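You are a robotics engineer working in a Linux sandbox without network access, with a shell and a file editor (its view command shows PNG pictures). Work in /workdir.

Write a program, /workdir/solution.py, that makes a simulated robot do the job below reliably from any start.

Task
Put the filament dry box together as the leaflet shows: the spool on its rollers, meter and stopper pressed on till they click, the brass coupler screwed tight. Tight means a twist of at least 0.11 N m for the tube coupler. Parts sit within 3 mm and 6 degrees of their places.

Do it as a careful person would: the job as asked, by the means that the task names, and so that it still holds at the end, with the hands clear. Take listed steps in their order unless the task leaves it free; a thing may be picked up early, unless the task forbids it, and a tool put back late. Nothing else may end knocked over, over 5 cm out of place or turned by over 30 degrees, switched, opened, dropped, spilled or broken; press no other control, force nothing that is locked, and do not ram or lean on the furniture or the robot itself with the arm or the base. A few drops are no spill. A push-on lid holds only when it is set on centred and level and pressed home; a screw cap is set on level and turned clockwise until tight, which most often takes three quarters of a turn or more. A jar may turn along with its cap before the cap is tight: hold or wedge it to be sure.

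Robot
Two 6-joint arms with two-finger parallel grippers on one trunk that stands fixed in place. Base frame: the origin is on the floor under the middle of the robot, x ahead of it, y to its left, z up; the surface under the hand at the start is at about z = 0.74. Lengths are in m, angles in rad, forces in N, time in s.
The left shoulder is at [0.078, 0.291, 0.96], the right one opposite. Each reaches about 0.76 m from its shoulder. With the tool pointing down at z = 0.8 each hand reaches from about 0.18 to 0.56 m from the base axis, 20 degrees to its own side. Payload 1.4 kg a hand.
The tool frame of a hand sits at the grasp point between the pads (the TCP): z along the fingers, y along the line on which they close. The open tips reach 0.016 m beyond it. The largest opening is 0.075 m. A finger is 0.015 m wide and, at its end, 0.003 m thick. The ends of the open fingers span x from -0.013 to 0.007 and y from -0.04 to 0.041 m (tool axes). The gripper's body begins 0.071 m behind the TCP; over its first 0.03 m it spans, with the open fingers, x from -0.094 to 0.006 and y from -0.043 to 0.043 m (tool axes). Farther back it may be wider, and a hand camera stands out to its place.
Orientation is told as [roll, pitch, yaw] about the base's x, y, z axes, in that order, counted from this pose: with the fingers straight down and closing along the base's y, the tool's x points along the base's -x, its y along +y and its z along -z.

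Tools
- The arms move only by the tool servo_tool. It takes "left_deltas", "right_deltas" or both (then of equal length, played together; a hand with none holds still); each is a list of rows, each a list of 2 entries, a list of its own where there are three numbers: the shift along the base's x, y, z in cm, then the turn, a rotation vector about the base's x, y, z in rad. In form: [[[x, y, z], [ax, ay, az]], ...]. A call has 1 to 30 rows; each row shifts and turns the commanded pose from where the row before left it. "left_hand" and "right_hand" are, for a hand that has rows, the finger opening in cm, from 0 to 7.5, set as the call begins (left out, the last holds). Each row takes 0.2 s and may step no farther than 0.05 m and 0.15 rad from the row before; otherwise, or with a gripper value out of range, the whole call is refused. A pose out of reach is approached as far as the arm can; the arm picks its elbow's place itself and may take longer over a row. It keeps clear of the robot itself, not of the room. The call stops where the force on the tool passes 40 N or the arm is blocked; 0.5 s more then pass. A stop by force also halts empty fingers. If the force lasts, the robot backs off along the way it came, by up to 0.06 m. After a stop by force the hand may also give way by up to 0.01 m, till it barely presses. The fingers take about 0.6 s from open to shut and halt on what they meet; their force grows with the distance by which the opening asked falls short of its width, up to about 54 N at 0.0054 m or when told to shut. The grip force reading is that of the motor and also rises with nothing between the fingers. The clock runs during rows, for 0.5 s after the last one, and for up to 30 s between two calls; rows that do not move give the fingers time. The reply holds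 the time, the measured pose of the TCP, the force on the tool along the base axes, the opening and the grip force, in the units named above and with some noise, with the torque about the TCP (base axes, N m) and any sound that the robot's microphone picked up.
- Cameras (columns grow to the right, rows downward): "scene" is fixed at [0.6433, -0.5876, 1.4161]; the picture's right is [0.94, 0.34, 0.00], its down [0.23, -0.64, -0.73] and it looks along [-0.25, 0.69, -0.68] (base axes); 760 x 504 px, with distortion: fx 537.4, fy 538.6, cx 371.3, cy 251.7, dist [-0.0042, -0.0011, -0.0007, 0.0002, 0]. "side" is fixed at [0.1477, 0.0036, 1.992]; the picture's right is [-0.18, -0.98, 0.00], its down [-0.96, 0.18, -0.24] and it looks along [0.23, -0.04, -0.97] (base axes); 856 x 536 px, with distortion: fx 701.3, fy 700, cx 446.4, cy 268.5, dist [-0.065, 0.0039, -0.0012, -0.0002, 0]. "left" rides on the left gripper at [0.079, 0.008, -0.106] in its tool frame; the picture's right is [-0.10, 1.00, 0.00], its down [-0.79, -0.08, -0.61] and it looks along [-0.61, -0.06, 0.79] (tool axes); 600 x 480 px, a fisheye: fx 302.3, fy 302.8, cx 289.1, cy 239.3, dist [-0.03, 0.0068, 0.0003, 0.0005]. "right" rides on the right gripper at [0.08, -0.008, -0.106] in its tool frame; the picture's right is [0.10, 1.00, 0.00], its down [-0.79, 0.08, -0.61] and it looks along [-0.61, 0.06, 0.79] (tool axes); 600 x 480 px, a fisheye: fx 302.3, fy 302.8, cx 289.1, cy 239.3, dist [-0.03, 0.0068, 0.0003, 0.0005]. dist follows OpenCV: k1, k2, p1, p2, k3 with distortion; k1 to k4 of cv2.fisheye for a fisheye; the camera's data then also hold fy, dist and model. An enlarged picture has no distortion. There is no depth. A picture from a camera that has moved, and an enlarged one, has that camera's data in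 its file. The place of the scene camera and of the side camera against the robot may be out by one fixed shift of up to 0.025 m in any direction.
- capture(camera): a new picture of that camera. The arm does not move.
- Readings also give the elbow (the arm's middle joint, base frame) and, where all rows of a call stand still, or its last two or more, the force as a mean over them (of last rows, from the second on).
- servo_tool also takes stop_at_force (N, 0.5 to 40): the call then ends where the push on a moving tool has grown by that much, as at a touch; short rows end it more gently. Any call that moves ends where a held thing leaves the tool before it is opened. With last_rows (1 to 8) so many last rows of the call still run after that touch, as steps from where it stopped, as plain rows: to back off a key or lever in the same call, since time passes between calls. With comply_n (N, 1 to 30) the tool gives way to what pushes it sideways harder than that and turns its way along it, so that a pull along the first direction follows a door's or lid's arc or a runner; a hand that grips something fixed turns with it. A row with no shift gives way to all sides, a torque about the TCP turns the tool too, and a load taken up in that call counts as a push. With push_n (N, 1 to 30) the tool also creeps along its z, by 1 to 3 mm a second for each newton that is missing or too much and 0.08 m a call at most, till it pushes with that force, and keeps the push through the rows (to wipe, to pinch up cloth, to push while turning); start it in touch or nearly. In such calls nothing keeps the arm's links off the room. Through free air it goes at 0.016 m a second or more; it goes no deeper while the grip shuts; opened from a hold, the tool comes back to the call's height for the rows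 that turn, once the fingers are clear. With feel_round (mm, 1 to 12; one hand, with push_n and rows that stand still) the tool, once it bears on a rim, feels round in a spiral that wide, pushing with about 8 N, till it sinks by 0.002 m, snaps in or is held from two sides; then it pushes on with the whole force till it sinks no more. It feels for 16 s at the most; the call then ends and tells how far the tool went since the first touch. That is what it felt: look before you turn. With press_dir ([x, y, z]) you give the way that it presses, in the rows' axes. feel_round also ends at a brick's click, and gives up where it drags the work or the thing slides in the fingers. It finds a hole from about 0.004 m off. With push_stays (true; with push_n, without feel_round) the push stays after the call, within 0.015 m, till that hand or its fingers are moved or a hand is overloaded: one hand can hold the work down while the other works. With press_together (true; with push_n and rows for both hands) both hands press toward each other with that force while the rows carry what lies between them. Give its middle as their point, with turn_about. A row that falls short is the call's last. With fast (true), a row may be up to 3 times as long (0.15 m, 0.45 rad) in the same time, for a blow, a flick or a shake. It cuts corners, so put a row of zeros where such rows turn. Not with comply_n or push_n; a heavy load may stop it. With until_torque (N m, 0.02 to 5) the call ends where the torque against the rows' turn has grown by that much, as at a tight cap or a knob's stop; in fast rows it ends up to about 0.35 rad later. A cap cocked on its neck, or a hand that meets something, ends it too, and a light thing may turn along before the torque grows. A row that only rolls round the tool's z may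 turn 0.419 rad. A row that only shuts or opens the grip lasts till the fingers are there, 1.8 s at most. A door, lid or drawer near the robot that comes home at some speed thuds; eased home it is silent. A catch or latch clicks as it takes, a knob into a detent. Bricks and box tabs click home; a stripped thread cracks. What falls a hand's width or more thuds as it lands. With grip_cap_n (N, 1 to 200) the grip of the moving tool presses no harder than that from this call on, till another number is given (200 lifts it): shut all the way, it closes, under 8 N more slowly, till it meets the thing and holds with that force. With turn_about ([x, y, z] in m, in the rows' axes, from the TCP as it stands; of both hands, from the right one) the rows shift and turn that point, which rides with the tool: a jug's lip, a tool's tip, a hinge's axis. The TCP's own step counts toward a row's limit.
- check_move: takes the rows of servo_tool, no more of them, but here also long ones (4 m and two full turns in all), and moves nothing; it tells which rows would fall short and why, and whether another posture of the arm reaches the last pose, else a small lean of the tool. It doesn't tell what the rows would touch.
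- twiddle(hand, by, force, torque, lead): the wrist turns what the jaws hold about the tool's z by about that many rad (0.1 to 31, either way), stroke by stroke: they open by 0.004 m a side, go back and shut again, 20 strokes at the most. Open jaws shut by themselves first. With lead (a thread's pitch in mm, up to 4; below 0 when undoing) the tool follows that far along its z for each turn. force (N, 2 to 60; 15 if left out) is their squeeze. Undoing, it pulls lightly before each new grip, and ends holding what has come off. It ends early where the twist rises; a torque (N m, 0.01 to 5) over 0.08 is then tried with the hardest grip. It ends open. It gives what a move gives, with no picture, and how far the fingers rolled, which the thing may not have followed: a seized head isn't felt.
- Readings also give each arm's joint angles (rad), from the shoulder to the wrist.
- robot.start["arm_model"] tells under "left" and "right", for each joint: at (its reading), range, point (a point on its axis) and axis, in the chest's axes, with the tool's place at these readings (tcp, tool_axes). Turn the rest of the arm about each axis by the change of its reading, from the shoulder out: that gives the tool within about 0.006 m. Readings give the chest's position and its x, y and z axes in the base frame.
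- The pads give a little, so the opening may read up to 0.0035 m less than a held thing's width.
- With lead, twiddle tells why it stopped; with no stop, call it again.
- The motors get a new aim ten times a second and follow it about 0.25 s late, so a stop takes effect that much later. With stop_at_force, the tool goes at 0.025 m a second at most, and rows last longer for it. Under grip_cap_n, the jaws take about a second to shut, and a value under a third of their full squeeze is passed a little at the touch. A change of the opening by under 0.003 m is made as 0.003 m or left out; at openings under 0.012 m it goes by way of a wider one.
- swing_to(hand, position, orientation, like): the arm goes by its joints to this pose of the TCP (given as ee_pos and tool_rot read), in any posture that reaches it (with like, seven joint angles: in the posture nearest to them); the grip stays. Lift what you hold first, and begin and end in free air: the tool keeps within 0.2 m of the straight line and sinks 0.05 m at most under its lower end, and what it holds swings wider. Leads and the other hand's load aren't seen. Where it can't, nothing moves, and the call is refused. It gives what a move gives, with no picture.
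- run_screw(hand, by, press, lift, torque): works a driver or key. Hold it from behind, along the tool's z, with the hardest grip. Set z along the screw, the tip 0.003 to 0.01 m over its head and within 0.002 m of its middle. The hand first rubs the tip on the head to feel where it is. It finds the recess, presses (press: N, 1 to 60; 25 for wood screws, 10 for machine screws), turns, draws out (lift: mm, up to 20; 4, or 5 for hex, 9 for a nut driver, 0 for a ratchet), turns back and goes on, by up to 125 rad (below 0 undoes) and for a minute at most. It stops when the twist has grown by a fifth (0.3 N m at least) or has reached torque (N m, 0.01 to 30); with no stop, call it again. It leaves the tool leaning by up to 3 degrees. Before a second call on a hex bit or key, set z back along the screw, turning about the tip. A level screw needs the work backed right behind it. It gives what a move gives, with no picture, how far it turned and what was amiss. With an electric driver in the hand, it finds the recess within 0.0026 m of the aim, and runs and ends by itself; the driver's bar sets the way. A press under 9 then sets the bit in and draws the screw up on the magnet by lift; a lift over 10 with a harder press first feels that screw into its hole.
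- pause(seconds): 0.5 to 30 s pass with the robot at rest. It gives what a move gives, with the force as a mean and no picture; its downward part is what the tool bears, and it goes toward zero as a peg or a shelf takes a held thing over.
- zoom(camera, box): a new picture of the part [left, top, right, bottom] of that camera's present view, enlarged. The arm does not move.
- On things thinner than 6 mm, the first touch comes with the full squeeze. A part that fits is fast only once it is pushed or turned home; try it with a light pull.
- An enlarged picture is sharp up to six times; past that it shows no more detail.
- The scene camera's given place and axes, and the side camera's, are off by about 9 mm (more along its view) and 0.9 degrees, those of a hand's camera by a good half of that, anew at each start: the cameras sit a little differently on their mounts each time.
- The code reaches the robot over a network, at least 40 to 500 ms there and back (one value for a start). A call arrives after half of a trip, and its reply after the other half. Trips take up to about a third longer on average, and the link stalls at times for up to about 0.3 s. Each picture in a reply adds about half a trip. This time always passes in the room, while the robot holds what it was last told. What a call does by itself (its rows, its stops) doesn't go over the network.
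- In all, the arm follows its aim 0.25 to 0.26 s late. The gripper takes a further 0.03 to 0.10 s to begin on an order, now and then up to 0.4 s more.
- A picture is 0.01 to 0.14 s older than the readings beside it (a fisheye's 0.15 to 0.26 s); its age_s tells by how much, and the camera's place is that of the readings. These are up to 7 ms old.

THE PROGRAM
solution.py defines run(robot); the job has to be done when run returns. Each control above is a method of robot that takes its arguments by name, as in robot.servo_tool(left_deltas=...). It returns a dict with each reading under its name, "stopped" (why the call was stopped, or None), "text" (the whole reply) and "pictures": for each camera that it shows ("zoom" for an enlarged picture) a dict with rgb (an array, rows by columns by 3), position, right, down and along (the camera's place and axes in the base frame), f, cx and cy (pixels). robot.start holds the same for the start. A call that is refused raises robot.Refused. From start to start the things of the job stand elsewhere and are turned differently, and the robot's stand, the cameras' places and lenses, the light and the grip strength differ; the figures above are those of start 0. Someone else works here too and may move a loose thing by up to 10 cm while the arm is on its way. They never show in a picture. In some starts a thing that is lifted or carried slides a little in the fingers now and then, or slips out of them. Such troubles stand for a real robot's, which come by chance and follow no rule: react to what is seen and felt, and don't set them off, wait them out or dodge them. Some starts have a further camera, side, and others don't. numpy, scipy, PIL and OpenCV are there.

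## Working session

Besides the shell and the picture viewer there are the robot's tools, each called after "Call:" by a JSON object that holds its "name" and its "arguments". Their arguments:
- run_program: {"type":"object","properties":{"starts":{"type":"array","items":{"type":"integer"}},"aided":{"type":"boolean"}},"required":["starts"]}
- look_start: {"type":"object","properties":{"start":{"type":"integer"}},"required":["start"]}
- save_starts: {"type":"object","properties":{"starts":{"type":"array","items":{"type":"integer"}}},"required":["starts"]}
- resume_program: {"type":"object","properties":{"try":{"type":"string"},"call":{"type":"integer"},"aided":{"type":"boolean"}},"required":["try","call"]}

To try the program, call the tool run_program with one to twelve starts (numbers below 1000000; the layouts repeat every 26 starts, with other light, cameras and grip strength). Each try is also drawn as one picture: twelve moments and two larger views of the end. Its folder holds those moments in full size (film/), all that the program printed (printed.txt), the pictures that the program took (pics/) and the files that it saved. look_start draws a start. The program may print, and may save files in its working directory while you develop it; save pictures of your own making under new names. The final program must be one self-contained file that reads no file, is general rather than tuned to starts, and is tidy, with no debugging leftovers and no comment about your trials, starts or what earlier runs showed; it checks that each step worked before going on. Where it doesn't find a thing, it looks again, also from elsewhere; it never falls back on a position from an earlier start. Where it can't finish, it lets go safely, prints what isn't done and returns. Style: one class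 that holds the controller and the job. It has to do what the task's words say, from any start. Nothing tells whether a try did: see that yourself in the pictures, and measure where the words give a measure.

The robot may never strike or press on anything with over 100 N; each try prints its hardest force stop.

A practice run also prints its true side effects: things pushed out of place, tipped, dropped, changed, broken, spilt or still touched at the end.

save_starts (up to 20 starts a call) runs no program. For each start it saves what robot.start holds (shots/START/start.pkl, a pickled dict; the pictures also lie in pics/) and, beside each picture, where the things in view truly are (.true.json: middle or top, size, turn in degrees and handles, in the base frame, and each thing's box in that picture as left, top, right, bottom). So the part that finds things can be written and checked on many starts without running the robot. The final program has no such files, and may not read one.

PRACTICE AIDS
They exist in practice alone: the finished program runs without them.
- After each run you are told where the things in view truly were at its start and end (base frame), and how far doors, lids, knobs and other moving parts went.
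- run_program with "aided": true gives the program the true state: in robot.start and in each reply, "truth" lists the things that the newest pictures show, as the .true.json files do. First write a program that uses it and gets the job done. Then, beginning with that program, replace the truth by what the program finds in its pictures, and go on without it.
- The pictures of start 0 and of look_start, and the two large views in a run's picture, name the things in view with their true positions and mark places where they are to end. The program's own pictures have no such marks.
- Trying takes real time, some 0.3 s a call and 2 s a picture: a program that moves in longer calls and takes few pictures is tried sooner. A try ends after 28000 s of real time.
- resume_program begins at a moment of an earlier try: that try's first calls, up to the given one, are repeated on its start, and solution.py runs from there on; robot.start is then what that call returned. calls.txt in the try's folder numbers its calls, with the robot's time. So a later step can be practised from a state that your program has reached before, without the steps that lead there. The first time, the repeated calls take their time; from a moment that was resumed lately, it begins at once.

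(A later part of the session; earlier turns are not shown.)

```bash
cd /workdir; ls; wc -l src/*.py dev/*.py; cat solution.py; for s in 0 1 2 3 8 9 14 16 22 23; do echo "== $s"; cat runs/011_start$s/log.txt | tail -25; done
```

```text
dev
pics
runs
shots
solution.py
src
start0
tmp
  138 src/a_geometry.py
  233 src/b_fit.py
   79 src/c_models.py
  173 src/d_arms.py
   67 src/e_kinds.py
   72 src/f_search.py
  200 src/g_control.py
   78 src/h_survey.py
  121 dev/common.py
   40 dev/eng.py
   66 dev/harness.py
   12 dev/mont.py
 1279 total
import sys; sys.path.insert(0,'/workdir/dev')
from harness import *
class Dev(DryBoxJob):
    def sight_base(s,view):
        f=super().sight_base(view)
        print(view.arm.name,'base',None if f is None else (round(float(f.support),2),round(f.seen,2),getattr(f,'misfit',[-1])[-1]),'t',s.robot.t,'cpu',round(time.process_time()))
        return f
    def sight_fingers(s,arm,views):
        r=super().sight_fingers(arm,views); print('fingers',round(float(r),2),between(arm.reported_mount,arm.mount)*1000); return r
    def drive(s,arm,path,**k):
        super().drive(arm,path,**k); print('  drive',len(path),'err',(path[-1]-arm.joints)*1000,'play',arm.play*1000,'droop',arm.droop*1000)
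def run(robot):
    sys.stdout=open('log.txt','w',buffering=1)
    tap=Tap(robot); job=Dev(tap)
    try:
        job.survey()
        print('base',centre_of(job.things['base'])*1000,heading(job.things['base'].pose)/DEG,tap.truth['base'][0])
        pickle.dump(dict(views=[{k:(v.name if k=='arm' else v) for k,v in vars(w).items() if k not in('cache','blockers')} for w in job.views],arms=[vars(a) for a in job.arms],truth=tap.truth,base=job.things['base'].pose),open('survey.pkl','wb'))
    finally: tap.save()
== 0
  drive 20 err [-0.2  7.9 -3.4  2.1 -1.  -2.1] play [10.8 21.6 14.5 12.2 16.7 14.6] droop [-1.2 -1.6  2.1 -3.   3.1 -2.3]
right base (0.49, 0.39, np.float64(0.7277809819223943)) t 28.2 cpu 3
  drive 18 err [ 2.5 -4.6 -0.5  1.  -9.2  0.9] play [11.  21.2 14.5 12.1 17.6 14.6] droop [ 0.  -3.9  1.8 -2.5 -1.5 -1.8]
right base (0.52, 0.28, np.float64(1.0299099952201751)) t 33.4 cpu 3
  drive 19 err [-0.4  4.3 -4.4  0.4 -1.5 -0.9] play [11.  21.6 14.9 12.1 17.4 14.6] droop [-0.2 -1.7 -0.4 -2.3 -2.2 -2.3]
right base (0.0, 0.0, -1) t 38.7 cpu 3
  drive 17 err [-2.8 -1.6  2.3 -4.3  0.4  4.6] play [11.3 21.8 15.1 11.7 17.5 15. ] droop [-1.6 -2.5  0.8 -4.4 -2.1 -0. ]
  drive 20 err [-0.4 -9.4  2.5 -3.   2.4  2.7] play [ 9.6 22.5 15.4 12.7 15.5 13.1] droop [-2.6 -1.7 -2.2 -1.5 -0.3 -1.8]
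fingers 0.69 [-5.7 -0.  10.  -0.3 -1.2 -1.4]
left base (0.78, 0.32, np.float64(0.19463584440542508)) t 50.2 cpu 4
  drive 10 err [-0.3 -5.4  4.3  1.1  2.7 -0.1] play [ 9.6 21.9 15.  12.6 15.7 13.1] droop [-2.7 -4.4 -0.1 -0.9  1.1 -1.8]
fingers 0.81 [-5.5 -0.1 10.3  0.4 -3.5 -2.8]
left base (0.7, 0.3, np.float64(2.7013514093261204)) t 54.4 cpu 4
  drive 16 err [ 0.4 12.9 -1.9  1.6  1.3  3.2] play [ 9.5 20.6 14.8 12.4 15.9 13.4] droop [-2.6  2.  -1.  -0.1  1.8 -0.2]
left base (0.56, 0.31, np.float64(0.8068813644150526)) t 60.5 cpu 5
  drive 18 err [ 0.1  8.4  0.2 -2.2 -2.8 -6.2] play [ 9.6 19.8 14.8 12.2 16.2 14. ] droop [-2.5  6.2 -0.9 -1.2  0.3 -3.3]
left base (0.59, 0.32, np.float64(1.1060969993506542)) t 67.3 cpu 5
  drive 12 err [ -0.7 -13.9  -4.   -3.9  -0.5   0.1] play [ 9.6 18.4 15.2 11.8 16.1 14.1] droop [-2.9 -0.7 -2.9 -3.2  0.1 -3.2]
left base (0.63, 0.3, np.float64(1.541775481476816)) t 71.4 cpu 5
  drive 23 err [ 6.   5.5 -9.7  6.7 -1.3  3.2] play [10.2 19.  16.2 11.2 16.2 14.4] droop [ 0.2  2.  -7.7  0.2 -0.6 -1.6]
left base (0.47, 0.23, np.float64(0.7680207338984805)) t 77.6 cpu 6
  drive 9 err [ 3.9  2.1 -1.8  4.6 -2.9  6.1] play [10.6 19.2 16.4 11.6 15.9 13.8] droop [ 2.1  3.1 -8.6  2.5 -2.   1.4]
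left base (0.02, 0.03, -1) t 81.0 cpu 6
  drive 21 err [-1.3 -8.9  7.  -4.9  2.4 -3.6] play [10.5 20.1 17.1 12.1 15.7 14.1] droop [ 1.4 -1.4 -5.1  0.  -0.8 -0.4]
base [482.6 -54.5 760.2] 89.32876316756318 {'name': 'roller base', 'centre': [0.49, -0.05, 0.76], 'size': [0.204, 0.096, 0.029], 'yaw': -90.0, 'tilt': 0, 'foot_top_z': [0.746, 0.775]}
== 1
  drive 13 err [-2.3 12.4 -0.9  3.3  3.2 -7.7] play [10.6 21.9 13.6 13.6 15.4 12.2] droop [-4.2  1.9  1.1 -1.8  1.4 -5.8]
right base (0.52, 0.32, np.float64(0.6301626128378626)) t 30.3 cpu 3
  drive 26 err [ -3.8 -12.1  -6.1  -2.2   6.6  -2.4] play [11.  20.7 14.2 13.4 16.  11.9] droop [-6.1 -4.1 -1.9 -2.9  4.8 -7.1]
right base (0.48, 0.32, np.float64(5.327749066356042)) t 39.8 cpu 3
  drive 17 err [ 6.9  1.8 10.3 -8.4 -2.6  8.8] play [11.6 20.9 13.2 12.6 16.3 12.8] droop [-2.6 -3.2  3.2 -7.1  3.5 -2.7]
right base (0.0, 0.0, -1) t 45.0 cpu 3
  drive 12 err [ 2.4  4.8 -6.9 14.5 -0.4 -0.1] play [11.4 20.4 12.5 11.1 16.3 12.8] droop [-1.4 -0.8 -0.3  0.2  3.2 -2.7]
  drive 18 err [ 2.9 -1.7 -0.8 -2.   3.8  1.9] play [ 9.5 22.4 14.4 11.9 15.  14.2] droop [ 0.6 -7.8  3.1 -5.4 -4.8  1.1]
fingers 0.57 [ 3.1  5.1  0.2 -8.6  0.9  0.3]
left base (0.55, 0.33, np.float64(0.11576327625828367)) t 54.3 cpu 4
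  drive 14 err [ 1.7 17.4 -4.6  5.5  0.   3.2] play [ 9.4 20.7 13.9 11.4 15.  14.5] droop [ 1.5  0.9  0.8 -2.6 -4.8  2.7]
fingers 0.67 [  3.3   4.8   0.4 -10.5  -0.2  -0.9]
left base (0.46, 0.39, np.float64(1.9519974847973478)) t 60.5 cpu 4
  drive 13 err [ -8.2 -10.4   3.8  -2.3  13.   -8.5] play [10.2 19.7 13.6 11.6 16.3 15.4] droop [-2.6 -4.3  2.7 -3.7  1.7 -1.5]
left base (0.62, 0.3, np.float64(4.7774314615671845)) t 65.5 cpu 5
  drive 23 err [ 3.5  7.  -2.1  8.1 -0.1  3.7] play [10.5 19.  13.3 12.4 16.4 15. ] droop [-0.9 -0.8  1.6  0.3  1.7  0.3]
left base (0.74, 0.32, np.float64(6.774445435139894)) t 74.6 cpu 5
  drive 11 err [ 6.7 -8.  -1.5 -2.7 -5.4  5.9] play [ 9.9 18.2 13.5 12.1 15.8 14.4] droop [ 2.5 -4.8  0.9 -1.  -1.   3.3]
left base (0.71, 0.29, np.float64(1.67580284533866)) t 78.8 cpu 6
  drive 8 err [-1.9 -1.9 -0.1  1.3  2.8 -1.5] play [10.1 18.3 13.5 12.  16.1 14.3] droop [ 1.5 -5.7  0.8 -0.4  0.3  2.5]
left base (0.73, 0.26, np.float64(2.900037686410061)) t 82.8 cpu 6
  drive 26 err [ -1.3  10.1 -10.2   1.7  -1.6   0.9] play [ 9.9 19.4 14.5 12.2 15.9 14.4] droop [ 0.9 -0.7 -4.3  0.5 -0.5  3. ]
left base (0.09, 0.15, -1) t 89.9 cpu 6
  drive 21 err [ 3.3  1.4 -5.3  8.3  3.1 -2.3] play [10.3 19.2 14.  11.4 15.6 14.6] droop [ 2.5 -0.  -6.9  4.6  1.1  1.8]
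base [441.5  15.  760.1] 92.41381101038812 {'name': 'roller base', 'centre': [0.443, 0.008, 0.76], 'size': [0.204, 0.096, 0.029], 'yaw': -89.0, 'tilt': 0, 'foot_top_z': [0.746, 0.775]}
== 2
  drive 11 err [-1.5  1.5  0.  -4.5  1.3 -1.1] play [ 9.8 21.1 15.5 12.1 17.2 13.9] droop [-1.8  1.  -0.6 -4.7  0.2  0.3]
right base (0.67, 0.29, np.float64(2.013746915606164)) t 30.0 cpu 3
  drive 20 err [-0.8  7.6  1.6  2.2 -6.  -3.9] play [ 9.7 20.3 15.6 11.9 17.8 14.3] droop [-2.2  4.8  0.1 -3.6 -2.8 -1.7]
right base (0.59, 0.32, np.float64(1.8266250450762282)) t 37.1 cpu 3
  drive 24 err [ 2.7 -0.9 -7.6  4.9 -0.2  1.4] play [ 9.4 20.2 16.4 11.4 17.7 14.2] droop [-0.8  4.3 -3.7 -1.2 -2.9 -1. ]
right base (0.0, 0.0, -1) t 43.6 cpu 3
  drive 18 err [ 1.6 -1.8 -0.1  0.8  2.9  4.2] play [ 9.3 20.4 16.4 11.5 18.  14.6] droop [ 0.   3.4 -3.7 -0.8 -1.5  1.1]
  drive 20 err [-1.  -6.4 -1.5  1.1 -4.3  3.2] play [10.3 22.5 16.  13.1 16.1 13.6] droop [ 0.4  1.2 -5.1  0.6 -3.6  1.4]
fingers 0.49 [ 9.3 -3.9 -5.  -2.9  0.4  0.6]
left base (0.63, 0.29, np.float64(0.15810169944922509)) t 55.2 cpu 4
  drive 15 err [ 0.5  2.5 10.3 12.6  2.5 -0.5] play [10.3 22.2 17.1 11.9 16.4 13.6] droop [ 0.6  2.4  0.   6.9 -2.3  1.2]
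fingers 0.76 [11.9 -3.6 -1.4 -3.9 -2.3  3.4]
left base (0.7, 0.31, np.float64(0.8940365904942219)) t 60.6 cpu 4
  drive 16 err [ -0.3  -0.3 -13.6  -1.6   0.8   3.8] play [10.4 22.2 18.4 12.  16.5 14. ] droop [ 0.5  2.2 -6.8  6.1 -1.9  3.1]
left base (0.68, 0.32, np.float64(0.9878220420955108)) t 67.1 cpu 5
  drive 11 err [-5.3  6.1  0.8 -8.2  7.4 -4.6] play [10.9 21.6 18.5 11.2 17.2 13.5] droop [-2.2  5.3 -6.4  2.   1.8  0.8]
left base (0.64, 0.32, np.float64(0.8514380903018001)) t 71.6 cpu 5
  drive 28 err [  5.3  -5.4   5.2 -21.6   2.2  -1.7] play [11.4 21.1 18.   9.2 17.  13.7] droop [ 0.5  2.6 -3.8 -8.   2.9 -0.1]
left base (0.78, 0.29, np.float64(2.0907002608770693)) t 81.6 cpu 6
  drive 10 err [-0.8  1.4 -1.7 13.4 -1.9  5.4] play [11.3 21.2 18.2  7.9 17.2 14.2] droop [ 0.1  3.3 -4.7 -1.3  1.9  2.6]
left base (0.71, 0.34, np.float64(0.9889295746553532)) t 85.3 cpu 6
  drive 12 err [ -4.5  -7.2  -4.4   2.1  -2.8 -10.3] play [10.9 21.9 17.7  7.7 17.5 15.3] droop [-2.2 -0.3 -6.8 -0.3  0.5 -2.5]
left base (0.0, 0.0, -1) t 90.3 cpu 6
  drive 14 err [0.2 4.5 1.  3.7 1.  2.7] play [10.9 21.5 17.8  8.  17.6 15.5] droop [-2.1  2.  -6.4  1.6  1.  -1.2]
base [493.9  -3.1 760.4] 89.49871681604611 {'name': 'roller base', 'centre': [0.49, 0.0, 0.76], 'size': [0.204, 0.096, 0.029], 'yaw': -90.0, 'tilt': 0, 'foot_top_z': [0.746, 0.775]}
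== 3
  drive 23 err [-3.7 -6.5  0.9 -0.8  5.2  2.2] play [ 9.9 23.2 13.9 12.5 15.8 13.7] droop [ 3.  -2.7 -4.6 -2.5  0.   3.2]
fingers 0.62 [ 5.5  1.4 -4.3 -2.4 -3.2  1.2]
left base (0.68, 0.32, np.float64(0.8860129087679673)) t 65.3 cpu 5
  drive 12 err [-0.5  3.4  2.3  3.1 -2.  -1.8] play [ 9.9 22.9 14.1 12.2 16.  13.5] droop [ 2.8 -1.  -3.5 -0.9 -1.   2.3]
left base (0.18, 0.26, -1) t 69.7 cpu 5
  drive 4 err [-3.7  2.2  8.4 -2.2 -0.7  2.1] play [10.2 22.7 14.9 12.4 16.1 13.7] droop [ 0.9  0.1  0.7 -2.  -1.3  3.4]
left base (0.33, 0.27, -1) t 72.0 cpu 5
  drive 14 err [-4.4 -5.7 -9.2  3.2  3.  -7.6] play [ 9.8 22.1 15.9 12.7 15.8 14.5] droop [-1.3 -2.8 -3.9 -0.4  0.2 -0.4]
left base (0.27, 0.31, -1) t 76.9 cpu 5
  drive 21 err [-4.1 -5.   3.7 -0.5  2.9 -7.4] play [10.2 21.6 15.5 12.7 16.1 15.2] droop [-3.3 -5.3 -2.  -0.7  1.6 -4.1]
left base (0.6, 0.39, np.float64(1.7935654432495527)) t 82.5 cpu 6
  drive 25 err [ 1.9  0.4  2.9 19.9 -1.3  7.4] play [10.4 21.7 15.2 10.7 16.2 16. ] droop [-2.3 -5.1 -0.6  9.3  0.9 -0.4]
left base (0.34, 0.32, -1) t 89.1 cpu 6
  drive 11 err [  1.9   3.4   2.9 -13.2  -2.9   0.6] play [10.2 22.  14.9  9.3 15.9 16. ] droop [-1.4 -3.4  0.9  2.7 -0.5 -0.1]
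left base (0.13, 0.28, -1) t 93.3 cpu 6
  drive 6 err [  3.1   8.8 -11.6   4.8  -0.6   3.2] play [ 9.9 22.9 16.1  8.9 15.9 15.7] droop [ 0.1  1.  -4.9  5.1 -0.8  1.5]
left base (0.35, 0.27, -1) t 95.9 cpu 6
  drive 6 err [ -1.3 -11.7   8.  -18.1  -0.3  -0.5] play [ 9.8 24.1 16.9 10.7 15.9 15.7] droop [-0.5 -4.8 -0.9 -3.9 -1.   1.2]
left base (0.12, 0.24, -1) t 98.5 cpu 6
  drive 9 err [-0.9  0.1  9.1 -7.2 -0.  -4.4] play [ 9.9 24.  17.8 11.4 15.9 15.2] droop [-1.  -4.8  3.6 -7.5 -1.  -1. ]
left base (0.54, 0.28, np.float64(2.452060559885648)) t 101.7 cpu 7
  drive 29 err [  1.2   6.  -14.2   8.3  -1.3   2. ] play [ 9.7 23.4 16.4 10.6 15.8 15. ] droop [-0.4 -1.8 -3.5 -3.4 -1.6 -0. ]
left base (0.47, 0.37, np.float64(1.2845741025399067)) t 110.1 cpu 7
  drive 27 err [-1.5  5.2 -3.   7.6  0.8  1.4] play [ 9.6 22.9 16.1 11.3 15.8 15.2] droop [-1.1  0.8 -4.9  0.4 -1.3  0.7]
base [495.6  75.6 759.4] 179.02901420065322 {'name': 'roller base', 'centre': [0.506, 0.067, 0.76], 'size': [0.204, 0.096, 0.029], 'yaw': 177.0, 'tilt': 0, 'foot_top_z': [0.746, 0.775]}
== 8
  drive 20 err [ -0.5 -11.1   5.2  -7.9  -5.1  -4.9] play [10.8 19.5 15.8 14.1 17.6 15.8] droop [ 0.5 -2.6 -2.1 -2.5  0.  -1.7]
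right base (0.65, 0.37, np.float64(1.0897554009398487)) t 27.9 cpu 3
  drive 20 err [  0.7  13.3 -19.   13.6  -1.9   3.1] play [10.8 20.8 17.7 15.5 17.4 15.5] droop [  0.8   4.1 -11.6   4.3  -0.9  -0.1]
right base (0.7, 0.19, -1) t 33.6 cpu 3
  drive 22 err [-0.9 -6.4 -2.1  0.2  0.8 -0.3] play [10.9 21.5 17.5 15.5 17.4 15.5] droop [  0.4   0.9 -12.6   4.4  -0.5  -0.3]
right base (0.56, 0.37, np.float64(0.8744964210717113)) t 41.7 cpu 3
  drive 17 err [ 2.3 -0.5  7.9 -2.8 -1.6  2.8] play [10.7 21.5 18.3 15.7 17.6 15.7] droop [ 1.5  0.6 -8.7  3.  -1.3  1.1]
  drive 18 err [ 4.1 -8.6  0.8  0.3  3.7  0.9] play [ 9.5 22.6 14.2 12.7 16.1 13.9] droop [ 1.3 -1.4 -3.3 -1.6  3.3 -0.3]
fingers 0.64 [-4.4 -6.4  2.9  0.4 -1.9 -0.4]
left base (0.32, 0.36, -1) t 51.6 cpu 4
  drive 10 err [-1.8  2.3  1.6 -3.1 -3.  -4.9] play [ 9.6 22.3 14.3 12.4 16.4 14.4] droop [ 0.4 -0.2 -2.6 -3.1  1.8 -2.7]
fingers 0.76 [-4.2 -6.2  3.2  1.  -4.   0.2]
left base (0.59, 0.35, np.float64(0.12614201096011604)) t 55.6 cpu 5
  drive 16 err [ 2.4 -4.2 -0.7  4.6  0.1  4.5] play [ 9.4 21.9 14.4 11.9 16.4 14.9] droop [ 1.6 -2.3 -2.9 -0.9  1.8 -0.5]
left base (0.65, 0.32, np.float64(0.6764650766690178)) t 62.1 cpu 5
  drive 16 err [-7.4 -3.4  5.7 -3.3  0.1 -1.3] play [ 8.7 22.2 15.  12.2 16.4 14.8] droop [-2.1 -4.  -0.1 -2.5  1.9 -1.2]
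left base (0.63, 0.35, np.float64(1.4102114768627332)) t 67.0 cpu 5
  drive 17 err [ 1.3 -3.7 -0.9  5.7  1.5 -0.7] play [ 8.5 21.9 15.1 12.8 16.5 14.8] droop [-1.4 -5.8 -0.5  0.4  2.6 -1.6]
left base (0.54, 0.37, np.float64(2.109189811780211)) t 72.1 cpu 6
  drive 17 err [13.4 19.4 -4.2 -2.7 -0.8  7.9] play [ 7.2 19.9 14.6 13.1 16.5 15.6] droop [ 5.3  3.9 -2.6 -1.   2.2  2.4]
left base (0.64, 0.32, np.float64(1.43185112035399)) t 77.7 cpu 6
  drive 24 err [ -3.9 -10.3  -1.9  -4.8  -6.8  -1.6] play [ 6.8 18.9 14.8 12.6 17.1 15.8] droop [ 3.3 -1.2 -3.5 -3.4 -1.2  1.6]
left base (0.51, 0.29, np.float64(2.677979196878258)) t 86.5 cpu 7
  drive 31 err [-13.1  -5.7   7.2  -3.9   1.1  -6.6] play [ 5.5 18.3 14.1 12.2 17.2 15.1] droop [-3.3 -4.1  0.1 -5.3 -0.7 -1.7]
base [386.8 -38.3 760.6] 92.23531800000444 {'name': 'roller base', 'centre': [0.385, -0.045, 0.76], 'size': [0.204, 0.096, 0.029], 'yaw': -88.0, 'tilt': 0, 'foot_top_z': [0.746, 0.775]}
== 9
  drive 11 err [ -1.   11.3 -11.1   2.5  -0.5  -0.9] play [10.2 20.6 15.3 13.2 16.9 13.5] droop [-0.6  3.7 -5.7 -2.1  0.6  1.2]
right base (0.53, 0.32, np.float64(2.6298296604910885)) t 31.8 cpu 3
  drive 11 err [-0.1 -6.6  9.5 -4.1 -1.4  0.3] play [10.2 21.2 16.3 13.6 17.  13.5] droop [-0.6  0.4 -0.9 -4.1 -0.1  1.3]
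right base (0.51, 0.28, np.float64(1.0676053333846904)) t 35.8 cpu 3
  drive 22 err [ 2.5 -6.2  4.2 -0.3  2.2  4.5] play [ 9.9 20.6 15.8 13.6 17.2 13.1] droop [ 0.6 -2.7  1.1 -4.3  1.   3.6]
right base (0.0, 0.0, -1) t 42.1 cpu 3
  drive 13 err [-0.6  4.2 -6.1  7.5 -1.3 -4.6] play [10.  20.2 15.2 12.8 17.4 13.5] droop [ 0.3 -0.6 -1.9 -0.5  0.4  1.3]
  drive 19 err [-3.1 -0.2 -6.   1.9 19.4 -2.8] play [10.6 23.5 14.3 12.9 12.1 14.6] droop [ 0.2  2.4 -2.5  1.6 -0.3  0.2]
fingers 0.68 [-4.   1.4  1.5  2.1 -3.1  0.2]
left base (0.62, 0.32, np.float64(0.25536257342545615)) t 52.0 cpu 4
  drive 12 err [ 4.7  8.5  5.4 -6.1 -9.6  5.1] play [11.1 22.7 14.8 12.3 13.  14.1] droop [ 2.5  6.7  0.2 -1.4 -5.1  2.8]
fingers 0.73 [-3.9  1.4  1.4  2.4 -4.4 -0.3]
left base (0.47, 0.32, np.float64(1.5495614546238603)) t 57.1 cpu 5
  drive 29 err [ -2.1 -11.9  -6.5   5.1   7.6   0.4] play [11.3 21.5 15.5 12.8 13.8 14.1] droop [ 1.4  0.7 -3.   1.1 -1.3  2.9]
left base (0.56, 0.32, np.float64(3.2177489447664787)) t 69.0 cpu 5
  drive 21 err [ 0.6  6.1 -7.2  2.1  2.3 -8.8] play [11.4 22.1 16.2 13.1 13.6 15. ] droop [ 1.7  3.8 -6.6  2.2 -0.2 -1.5]
left base (0.55, 0.27, np.float64(2.170426995640362)) t 76.7 cpu 5
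  drive 21 err [ 0.4 -1.6  0.6 -1.6  1.4  7. ] play [11.4 22.2 16.3 13.2 13.4 15.7] droop [ 1.9  3.  -6.3  1.4  0.5  2.1]
left base (0.43, 0.35, np.float64(6.182134519154803)) t 82.8 cpu 6
  drive 9 err [-2.1  2.   5.  -2.7  8.2 -6.9] play [11.6 22.  16.8 12.9 14.2 16.4] droop [ 0.8  3.9 -3.8  0.   4.6 -1.4]
left base (0.46, 0.34, np.float64(3.1532572373131784)) t 86.7 cpu 6
  drive 13 err [-1.7 -2.1 -1.3  3.3 -1.2  1.3] play [11.5 21.8 16.9 13.3 14.4 16.5] droop [ 0.   2.9 -4.5  1.7  4.  -0.7]
left base (0.1, 0.09, -1) t 91.2 cpu 6
  drive 21 err [-4.3 -3.4  1.1  3.4 -1.6 -4.8] play [11.  22.2 17.  12.9 14.5 17. ] droop [-2.1  1.2 -3.9  3.4  3.2 -3.1]
base [564.2  48.3 758.9] 87.97690134590664 {'name': 'roller base', 'centre': [0.563, 0.04, 0.76], 'size': [0.204, 0.096, 0.029], 'yaw': -93.0, 'tilt': 0, 'foot_top_z': [0.746, 0.775]}
== 14
  drive 18 err [  1.4   3.2 -10.9   5.4   3.   -2. ] play [10.2 22.2 17.  13.5 15.5 14.4] droop [ 1.5  4.6 -7.2  1.4  1.8  3.2]
right base (0.53, 0.27, np.float64(2.375053654715377)) t 26.0 cpu 3
  drive 19 err [ 3.4  5.5  3.7 -2.9 -6.2  0. ] play [10.5 21.6 17.3 13.8 16.1 14.4] droop [ 3.2  7.3 -5.4 -0.1 -1.3  3.2]
right base (0.5, 0.29, np.float64(1.4603139925430961)) t 31.2 cpu 3
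  drive 15 err [ 1.2 -9.7  4.4  0.3 -3.3 -4. ] play [10.4 20.6 16.9 13.8 16.4 14. ] droop [ 3.8  2.5 -3.2  0.1 -3.   1.1]
right base (0.0, 0.0, -1) t 35.5 cpu 3
  drive 18 err [-4.7 -8.3  1.9 -5.   3.4  1.3] play [10.9 21.5 17.1 13.3 16.7 14.1] droop [ 1.5 -1.7 -2.2 -2.4 -1.3  1.8]
  drive 18 err [ 0.7  1.7 -3.4  2.7 -2.5  7.6] play [10.2 23.1 15.5 12.6 15.7 14.8] droop [ 1.5 -4.6 -2.3 -2.1 -1.   3.9]
fingers 0.53 [ 3.4  3.2  6.7 -7.3  0.3 -0.9]
left base (0.54, 0.27, np.float64(0.10445703722221292)) t 46.3 cpu 4
  drive 9 err [-3.7  0.4 10.  -5.4 -3.1 -9. ] play [10.5 23.  16.5 13.1 16.  15.7] droop [-0.3 -4.4  2.7 -4.8 -2.6 -0.6]
fingers 0.7 [  3.5   2.8   6.9 -10.2  -1.   -1.3]
left base (0.52, 0.32, np.float64(5.683096527160259)) t 50.0 cpu 5
  drive 20 err [-0.4  1.1 -7.1  1.6  6.7  4.1] play [10.6 23.1 17.2 13.3 16.7 16.1] droop [-0.5 -3.8 -0.9 -4.   0.8  1.4]
left base (0.62, 0.3, np.float64(0.8075915363822523)) t 56.9 cpu 5
  drive 15 err [ 4.6 14.   2.2 -0.3 -4.5  0.6] play [11.  21.7 17.4 13.3 17.1 16.1] droop [ 1.8  3.2  0.2 -4.1 -1.5  1.7]
left base (0.58, 0.29, np.float64(1.5411474228360056)) t 61.2 cpu 5
  drive 23 err [-3.6 -9.5 -2.7  2.1 -0.1 -1. ] play [10.7 20.8 17.7 13.5 17.1 16.2] droop [-0.  -1.6 -1.1 -3.1 -1.5  1.2]
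left base (0.5, 0.3, np.float64(1.7421934733068904)) t 69.7 cpu 6
  drive 8 err [ 0.5 -3.1  4.1 -3.8 -2.5  3.4] play [10.6 20.5 17.2 13.9 16.9 16.6] droop [ 0.3 -3.1  0.9 -5.  -2.8  2.9]
left base (0.66, 0.29, np.float64(1.8020776912019696)) t 73.5 cpu 6
  drive 14 err [ 0.5  8.4 -6.3  3.8  3.7 -1. ] play [10.6 21.3 17.9 14.3 17.3 16.5] droop [ 0.5  1.1 -2.2 -3.1 -1.   2.4]
left base (0.39, 0.08, -1) t 78.3 cpu 6
  drive 21 err [ 1.9  1.5 -1.9  6.5  1.4 -4.6] play [10.8 21.2 17.7 13.6 17.1 16.9] droop [ 1.5  1.9 -3.1  0.1 -0.3  0.1]
base [413.2  10.6 759.3] 5.376183452588783 {'name': 'roller base', 'centre': [0.418, 0.008, 0.76], 'size': [0.204, 0.096, 0.029], 'yaw': -175.0, 'tilt': 0, 'foot_top_z': [0.746, 0.775]}
== 16
  drive 19 err [-2.3  6.6  4.1 -3.4 -4.  -1.2] play [ 8.6 20.8 15.2 13.  15.6 14. ] droop [-0.3  6.2 -3.4 -0.3 -2.2  1.7]
right base (0.62, 0.29, np.float64(2.249379871630257)) t 36.8 cpu 3
  drive 14 err [-0.9 -8.7 -5.1 -5.9  1.2  0.7] play [ 8.7 19.9 15.7 13.6 15.7 13.9] droop [-0.8  1.8 -6.  -3.2 -1.5  2. ]
right base (0.53, 0.38, np.float64(0.9972737461072165)) t 41.6 cpu 3
  drive 8 err [-1.6 -0.5 -6.6  7.1  1.8 -4.2] play [ 8.9 19.8 16.4 14.3 15.5 13.5] droop [-1.6  1.5 -9.3  0.3 -0.7 -0.1]
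right base (0.37, 0.06, -1) t 45.4 cpu 3
  drive 18 err [ 5.4 -8.  11.5 -2.5 -4.1  7.8] play [ 8.3 20.6 17.5 14.1 15.1 14.3] droop [ 1.2 -2.5 -3.5 -0.9 -2.7  3.8]
  drive 20 err [-1.2  0.9 -8.8  4.1  4.4 -3.9] play [10.3 24.5 16.4 14.2 13.6 14.3] droop [ 0.1 -1.7 -1.8 -1.7 -7.8 -2.3]
fingers 0.7 [ 4.7 -1.7 -0.1  5.1  3.8 -0.2]
left base (0.72, 0.37, np.float64(0.3040309641434951)) t 57.9 cpu 4
  drive 9 err [ -2.7   1.3   7.  -31.2   7.6   4. ] play [10.5 24.4 17.1 12.2 14.3 14.7] droop [ -1.2  -1.    1.7 -11.7  -4.   -0.3]
fingers 0.77 [ 5.8 -3.3  0.3 -2.6 -1.2 -6.3]
left base (0.62, 0.31, np.float64(4.008830134968166)) t 62.8 cpu 4
  drive 11 err [ 3.9  1.4 -7.4 37.9  2.9  2.9] play [10.9 24.5 17.8 10.2 14.  15. ] droop [ 0.7 -0.3 -2.  -1.7 -2.6  1.1]
left base (0.54, 0.38, np.float64(1.6977963028751224)) t 67.9 cpu 5
  drive 16 err [-6.1 11.4 -2.2 -4.1 10.4 -3.3] play [11.5 23.4 17.6 10.6 15.1 14.7] droop [-2.3  5.4 -3.1 -3.7  2.6 -0.5]
left base (0.67, 0.33, np.float64(2.05953322470976)) t 74.5 cpu 5
  drive 10 err [  0.8 -14.3  -1.2  -3.2  -3.9  -2.6] play [11.6 21.9 17.5 10.9 15.5 14.4] droop [-2.  -1.8 -3.7 -5.3  0.7 -1.8]
left base (0.45, 0.36, np.float64(1.1657010914758192)) t 78.7 cpu 6
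  drive 21 err [ 1.  -0.3  8.5  4.7  5.8  3. ] play [11.5 21.9 16.7 11.4 16.  14.7] droop [-1.5 -1.9  0.5 -2.9  3.6 -0.3]
left base (0.5, 0.34, np.float64(1.1643959157205348)) t 85.0 cpu 6
  drive 16 err [-2.1 -8.9  6.3 10.1 -4.2 -2.7] play [11.3 21.  17.3 10.4 15.6 15. ] droop [-2.5 -6.4  3.7  2.1  1.4 -1.6]
left base (0.0, 0.0, -1) t 90.4 cpu 6
  drive 21 err [ 2.1  3.8 -5.3 -4.3  0.9 -2.9] play [11.5 20.6 16.8 10.8 15.5 15.3] droop [-1.4 -4.5  1.1 -0.   1.9 -3.1]
base [ 462.7 -104.   761.1] 91.55723511393649 {'name': 'roller base', 'centre': [0.475, -0.106, 0.76], 'size': [0.204, 0.096, 0.029], 'yaw': -89.0, 'tilt': 0, 'foot_top_z': [0.746, 0.775]}
== 22
  drive 15 err [-6.3 10.7  3.5 -3.7 11.1 -4. ] play [ 9.6 23.  15.8 12.7 14.8 13.3] droop [-2.6  3.1 -1.  -1.9 -3.  -3.2]
fingers 0.67 [ 0.  -4.4 -3.2 -3.8 -3.8  1.6]
left base (0.64, 0.34, np.float64(1.6045198410508534)) t 58.6 cpu 4
  drive 17 err [  1.5 -13.3  10.2  -6.2   8.5   4.5] play [ 9.8 21.6 14.8 12.1 15.7 13.7] droop [-1.8 -3.5  4.1 -5.   1.3 -0.9]
left base (0.4, 0.33, -1) t 64.1 cpu 5
  drive 15 err [  3.3  11.4  -3.4   2.4 -10.3   0.1] play [10.1 20.5 14.5 11.8 16.7 13.7] droop [-0.2  2.2  2.4 -3.8 -3.9 -0.9]
left base (0.39, 0.31, -1) t 69.2 cpu 5
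  drive 7 err [ -0.1  -8.5 -11.8   9.7   4.6  -1.7] play [10.1 19.7 15.6 12.8 17.1 13.5] droop [-0.2 -2.1 -3.4  1.  -1.6 -1.7]
left base (0.37, 0.3, -1) t 72.0 cpu 5
  drive 10 err [ 2.8  0.7  3.3 -3.  -2.7  4.7] play [ 9.9 19.7 15.3 12.5 16.9 14. ] droop [ 1.2 -1.7 -1.8 -0.5 -2.9  0.7]
left base (0.34, 0.31, -1) t 75.8 cpu 5
  drive 8 err [  0.9  -5.8  15.2 -12.5   6.4  -4.4] play [ 9.8 19.1 13.8 13.7 16.2 13.6] droop [ 1.6 -4.6  5.8 -6.7  0.3 -1.5]
left base (0.5, 0.3, np.float64(1.0327507472814015)) t 78.8 cpu 5
  drive 6 err [-2.9  2.  -8.5  5.7  0.7  2. ] play [ 9.5 19.3 12.9 14.3 16.2 13.8] droop [ 0.2 -3.6  1.5 -3.9  0.7 -0.5]
left base (0.33, 0.32, -1) t 81.7 cpu 6
  drive 18 err [ 2.8 -5.4  2.2  2.9  4.2  4.8] play [ 9.2 19.9 13.2 14.  16.6 14.3] droop [ 1.6 -6.3  2.7 -2.5  2.8  1.9]
left base (0.63, 0.33, np.float64(2.554529167992777)) t 87.6 cpu 6
  drive 21 err [  0.6   2.1 -28.1  -2.   -3.9  -0.6] play [ 9.3 19.7 11.2 13.8 17.  14.3] droop [ 1.9 -5.2 -7.3 -3.4  0.8  1.6]
left base (0.35, 0.31, -1) t 95.9 cpu 6
  drive 7 err [-1.8  9.9  5.3  7.  -4.9 -2.8] play [ 9.1 18.7 11.7 13.1 17.5 14.6] droop [ 1.  -0.3 -4.7  0.1 -1.6  0.2]
left base (0.41, 0.33, -1) t 98.7 cpu 6
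  drive 19 err [ -0.6   9.9 -14.2  11.7  -0.2  -2.6] play [ 9.1 19.7 13.1 14.3 17.4 14.9] droop [  0.7   4.7 -11.8   5.9  -1.7  -1.1]
left base (0.57, 0.24, np.float64(0.9185356072690146)) t 104.0 cpu 7
  drive 31 err [ -6.4  -0.1  -1.6 -23.7  -1.1  -6.9] play [ 8.5 19.7 13.  12.3 17.3 14.2] droop [ -2.5   4.6 -12.6  -4.1  -2.3  -4.5]
base [ 445.3 -118.2  761. ] -8.144052655518637 {'name': 'roller base', 'centre': [0.454, -0.126, 0.76], 'size': [0.204, 0.096, 0.029], 'yaw': -9.0, 'tilt': 0, 'foot_top_z': [0.746, 0.775]}
== 23
  drive 11 err [-2.3 -2.8  3.6 -5.9  1.1  0.1] play [10.  23.8 16.3 12.8 15.8 14. ] droop [-1.5  2.6 -8.8  2.8  0.8 -1. ]
right base (0.58, 0.36, np.float64(2.2280806412116334)) t 32.1 cpu 3
  drive 14 err [-0.7 -9.1 14.7 -6.7 -2.3  0.9] play [10.  22.9 14.8 12.1 15.6 14.1] droop [-1.8 -2.  -1.4 -0.6 -0.4 -0.6]
right base (0.63, 0.28, np.float64(1.7817968621092406)) t 36.6 cpu 3
  drive 16 err [ 1.6 -1.9 -9.1  7.1  3.   0. ] play [ 9.8 23.1 13.9 11.4 15.3 14.1] droop [-1.  -2.9 -5.9  3.   1.1 -0.6]
right base (0.65, 0.23, np.float64(0.7680037925450119)) t 41.4 cpu 3
  drive 18 err [ 1.9 -1.8  8.3 -6.1 -1.6  5.7] play [ 9.6 23.3 14.7 12.  15.1 14.7] droop [-0.1 -3.9 -1.8 -0.1  0.3  2.3]
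  drive 22 err [-0.5  6.3  1.6  2.6 11.1  1.2] play [10.1 23.4 15.1 12.7 15.1 13.9] droop [ 0.1  3.1  0.3 -1.4 -4.4  0.9]
fingers 0.68 [ 1.  -1.8  4.1 -1.2  1.1  3.4]
left base (0.42, 0.31, np.float64(0.19254254739784593)) t 52.4 cpu 4
  drive 16 err [ 1.3 -2.7 -8.3  0.6  2.   1.7] play [10.  23.1 15.9 12.7 15.3 14.1] droop [ 0.7  1.7 -3.8 -1.1 -3.4  1.7]
fingers 0.72 [ 0.9 -1.7  4.  -1.9  2.5  4.4]
left base (0.38, 0.35, -1) t 58.0 cpu 4
  drive 5 err [ 1.5 -4.8  6.2 -0.8  3.5 -6.1] play [ 9.8 23.6 15.3 12.6 15.7 14.7] droop [ 1.5 -0.7 -0.7 -1.6 -1.7 -1.3]
left base (0.67, 0.37, np.float64(0.6581952617320646)) t 61.1 cpu 5
  drive 18 err [ 1.5  9.8  0.4 -4.3 -0.7  0.4] play [ 9.7 22.6 15.3 13.  15.6 14.8] droop [ 2.2  4.2 -0.5 -3.7 -2.  -1.1]
left base (0.51, 0.35, np.float64(2.8266881972602342)) t 67.3 cpu 5
  drive 16 err [-1.8 -9.3 -2.1 -3.8  3.2  2.2] play [ 9.5 21.7 15.5 13.4 15.3 15. ] droop [ 1.3 -0.4 -1.6 -5.6 -0.5 -0. ]
left base (0.67, 0.32, np.float64(2.5844122898413593)) t 72.1 cpu 6
  drive 38 err [ 0.3  0.4  2.3  2.9 -4.2  0.4] play [ 9.5 21.6 15.8 13.1 14.9 14.9] droop [ 1.4 -0.2 -0.4 -4.2 -2.6  0.2]
left base (0.65, 0.29, np.float64(3.138714135659542)) t 83.1 cpu 6
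  drive 9 err [  0.9  -0.  -10.5  13.6  -1.5   2.5] play [ 9.6 21.6 16.8 14.5 15.  15.2] droop [ 1.9 -0.2 -5.7  2.6 -3.3  1.4]
left base (0.72, 0.37, np.float64(1.6185841584449292)) t 86.6 cpu 6
  drive 25 err [ 2.6  3.5  0.9 -4.8  0.7  3.4] play [ 9.8 21.3 16.9 14.  15.1 15.5] droop [ 3.2  1.5 -5.3  0.2 -3.   3.1]
base [384.2 -70.3 760.3] 87.93854033303016 {'name': 'roller base', 'centre': [0.39, -0.061, 0.76], 'size': [0.204, 0.096, 0.029], 'yaw': -91.0, 'tilt': 0, 'foot_top_z': [0.746, 0.775]}
```

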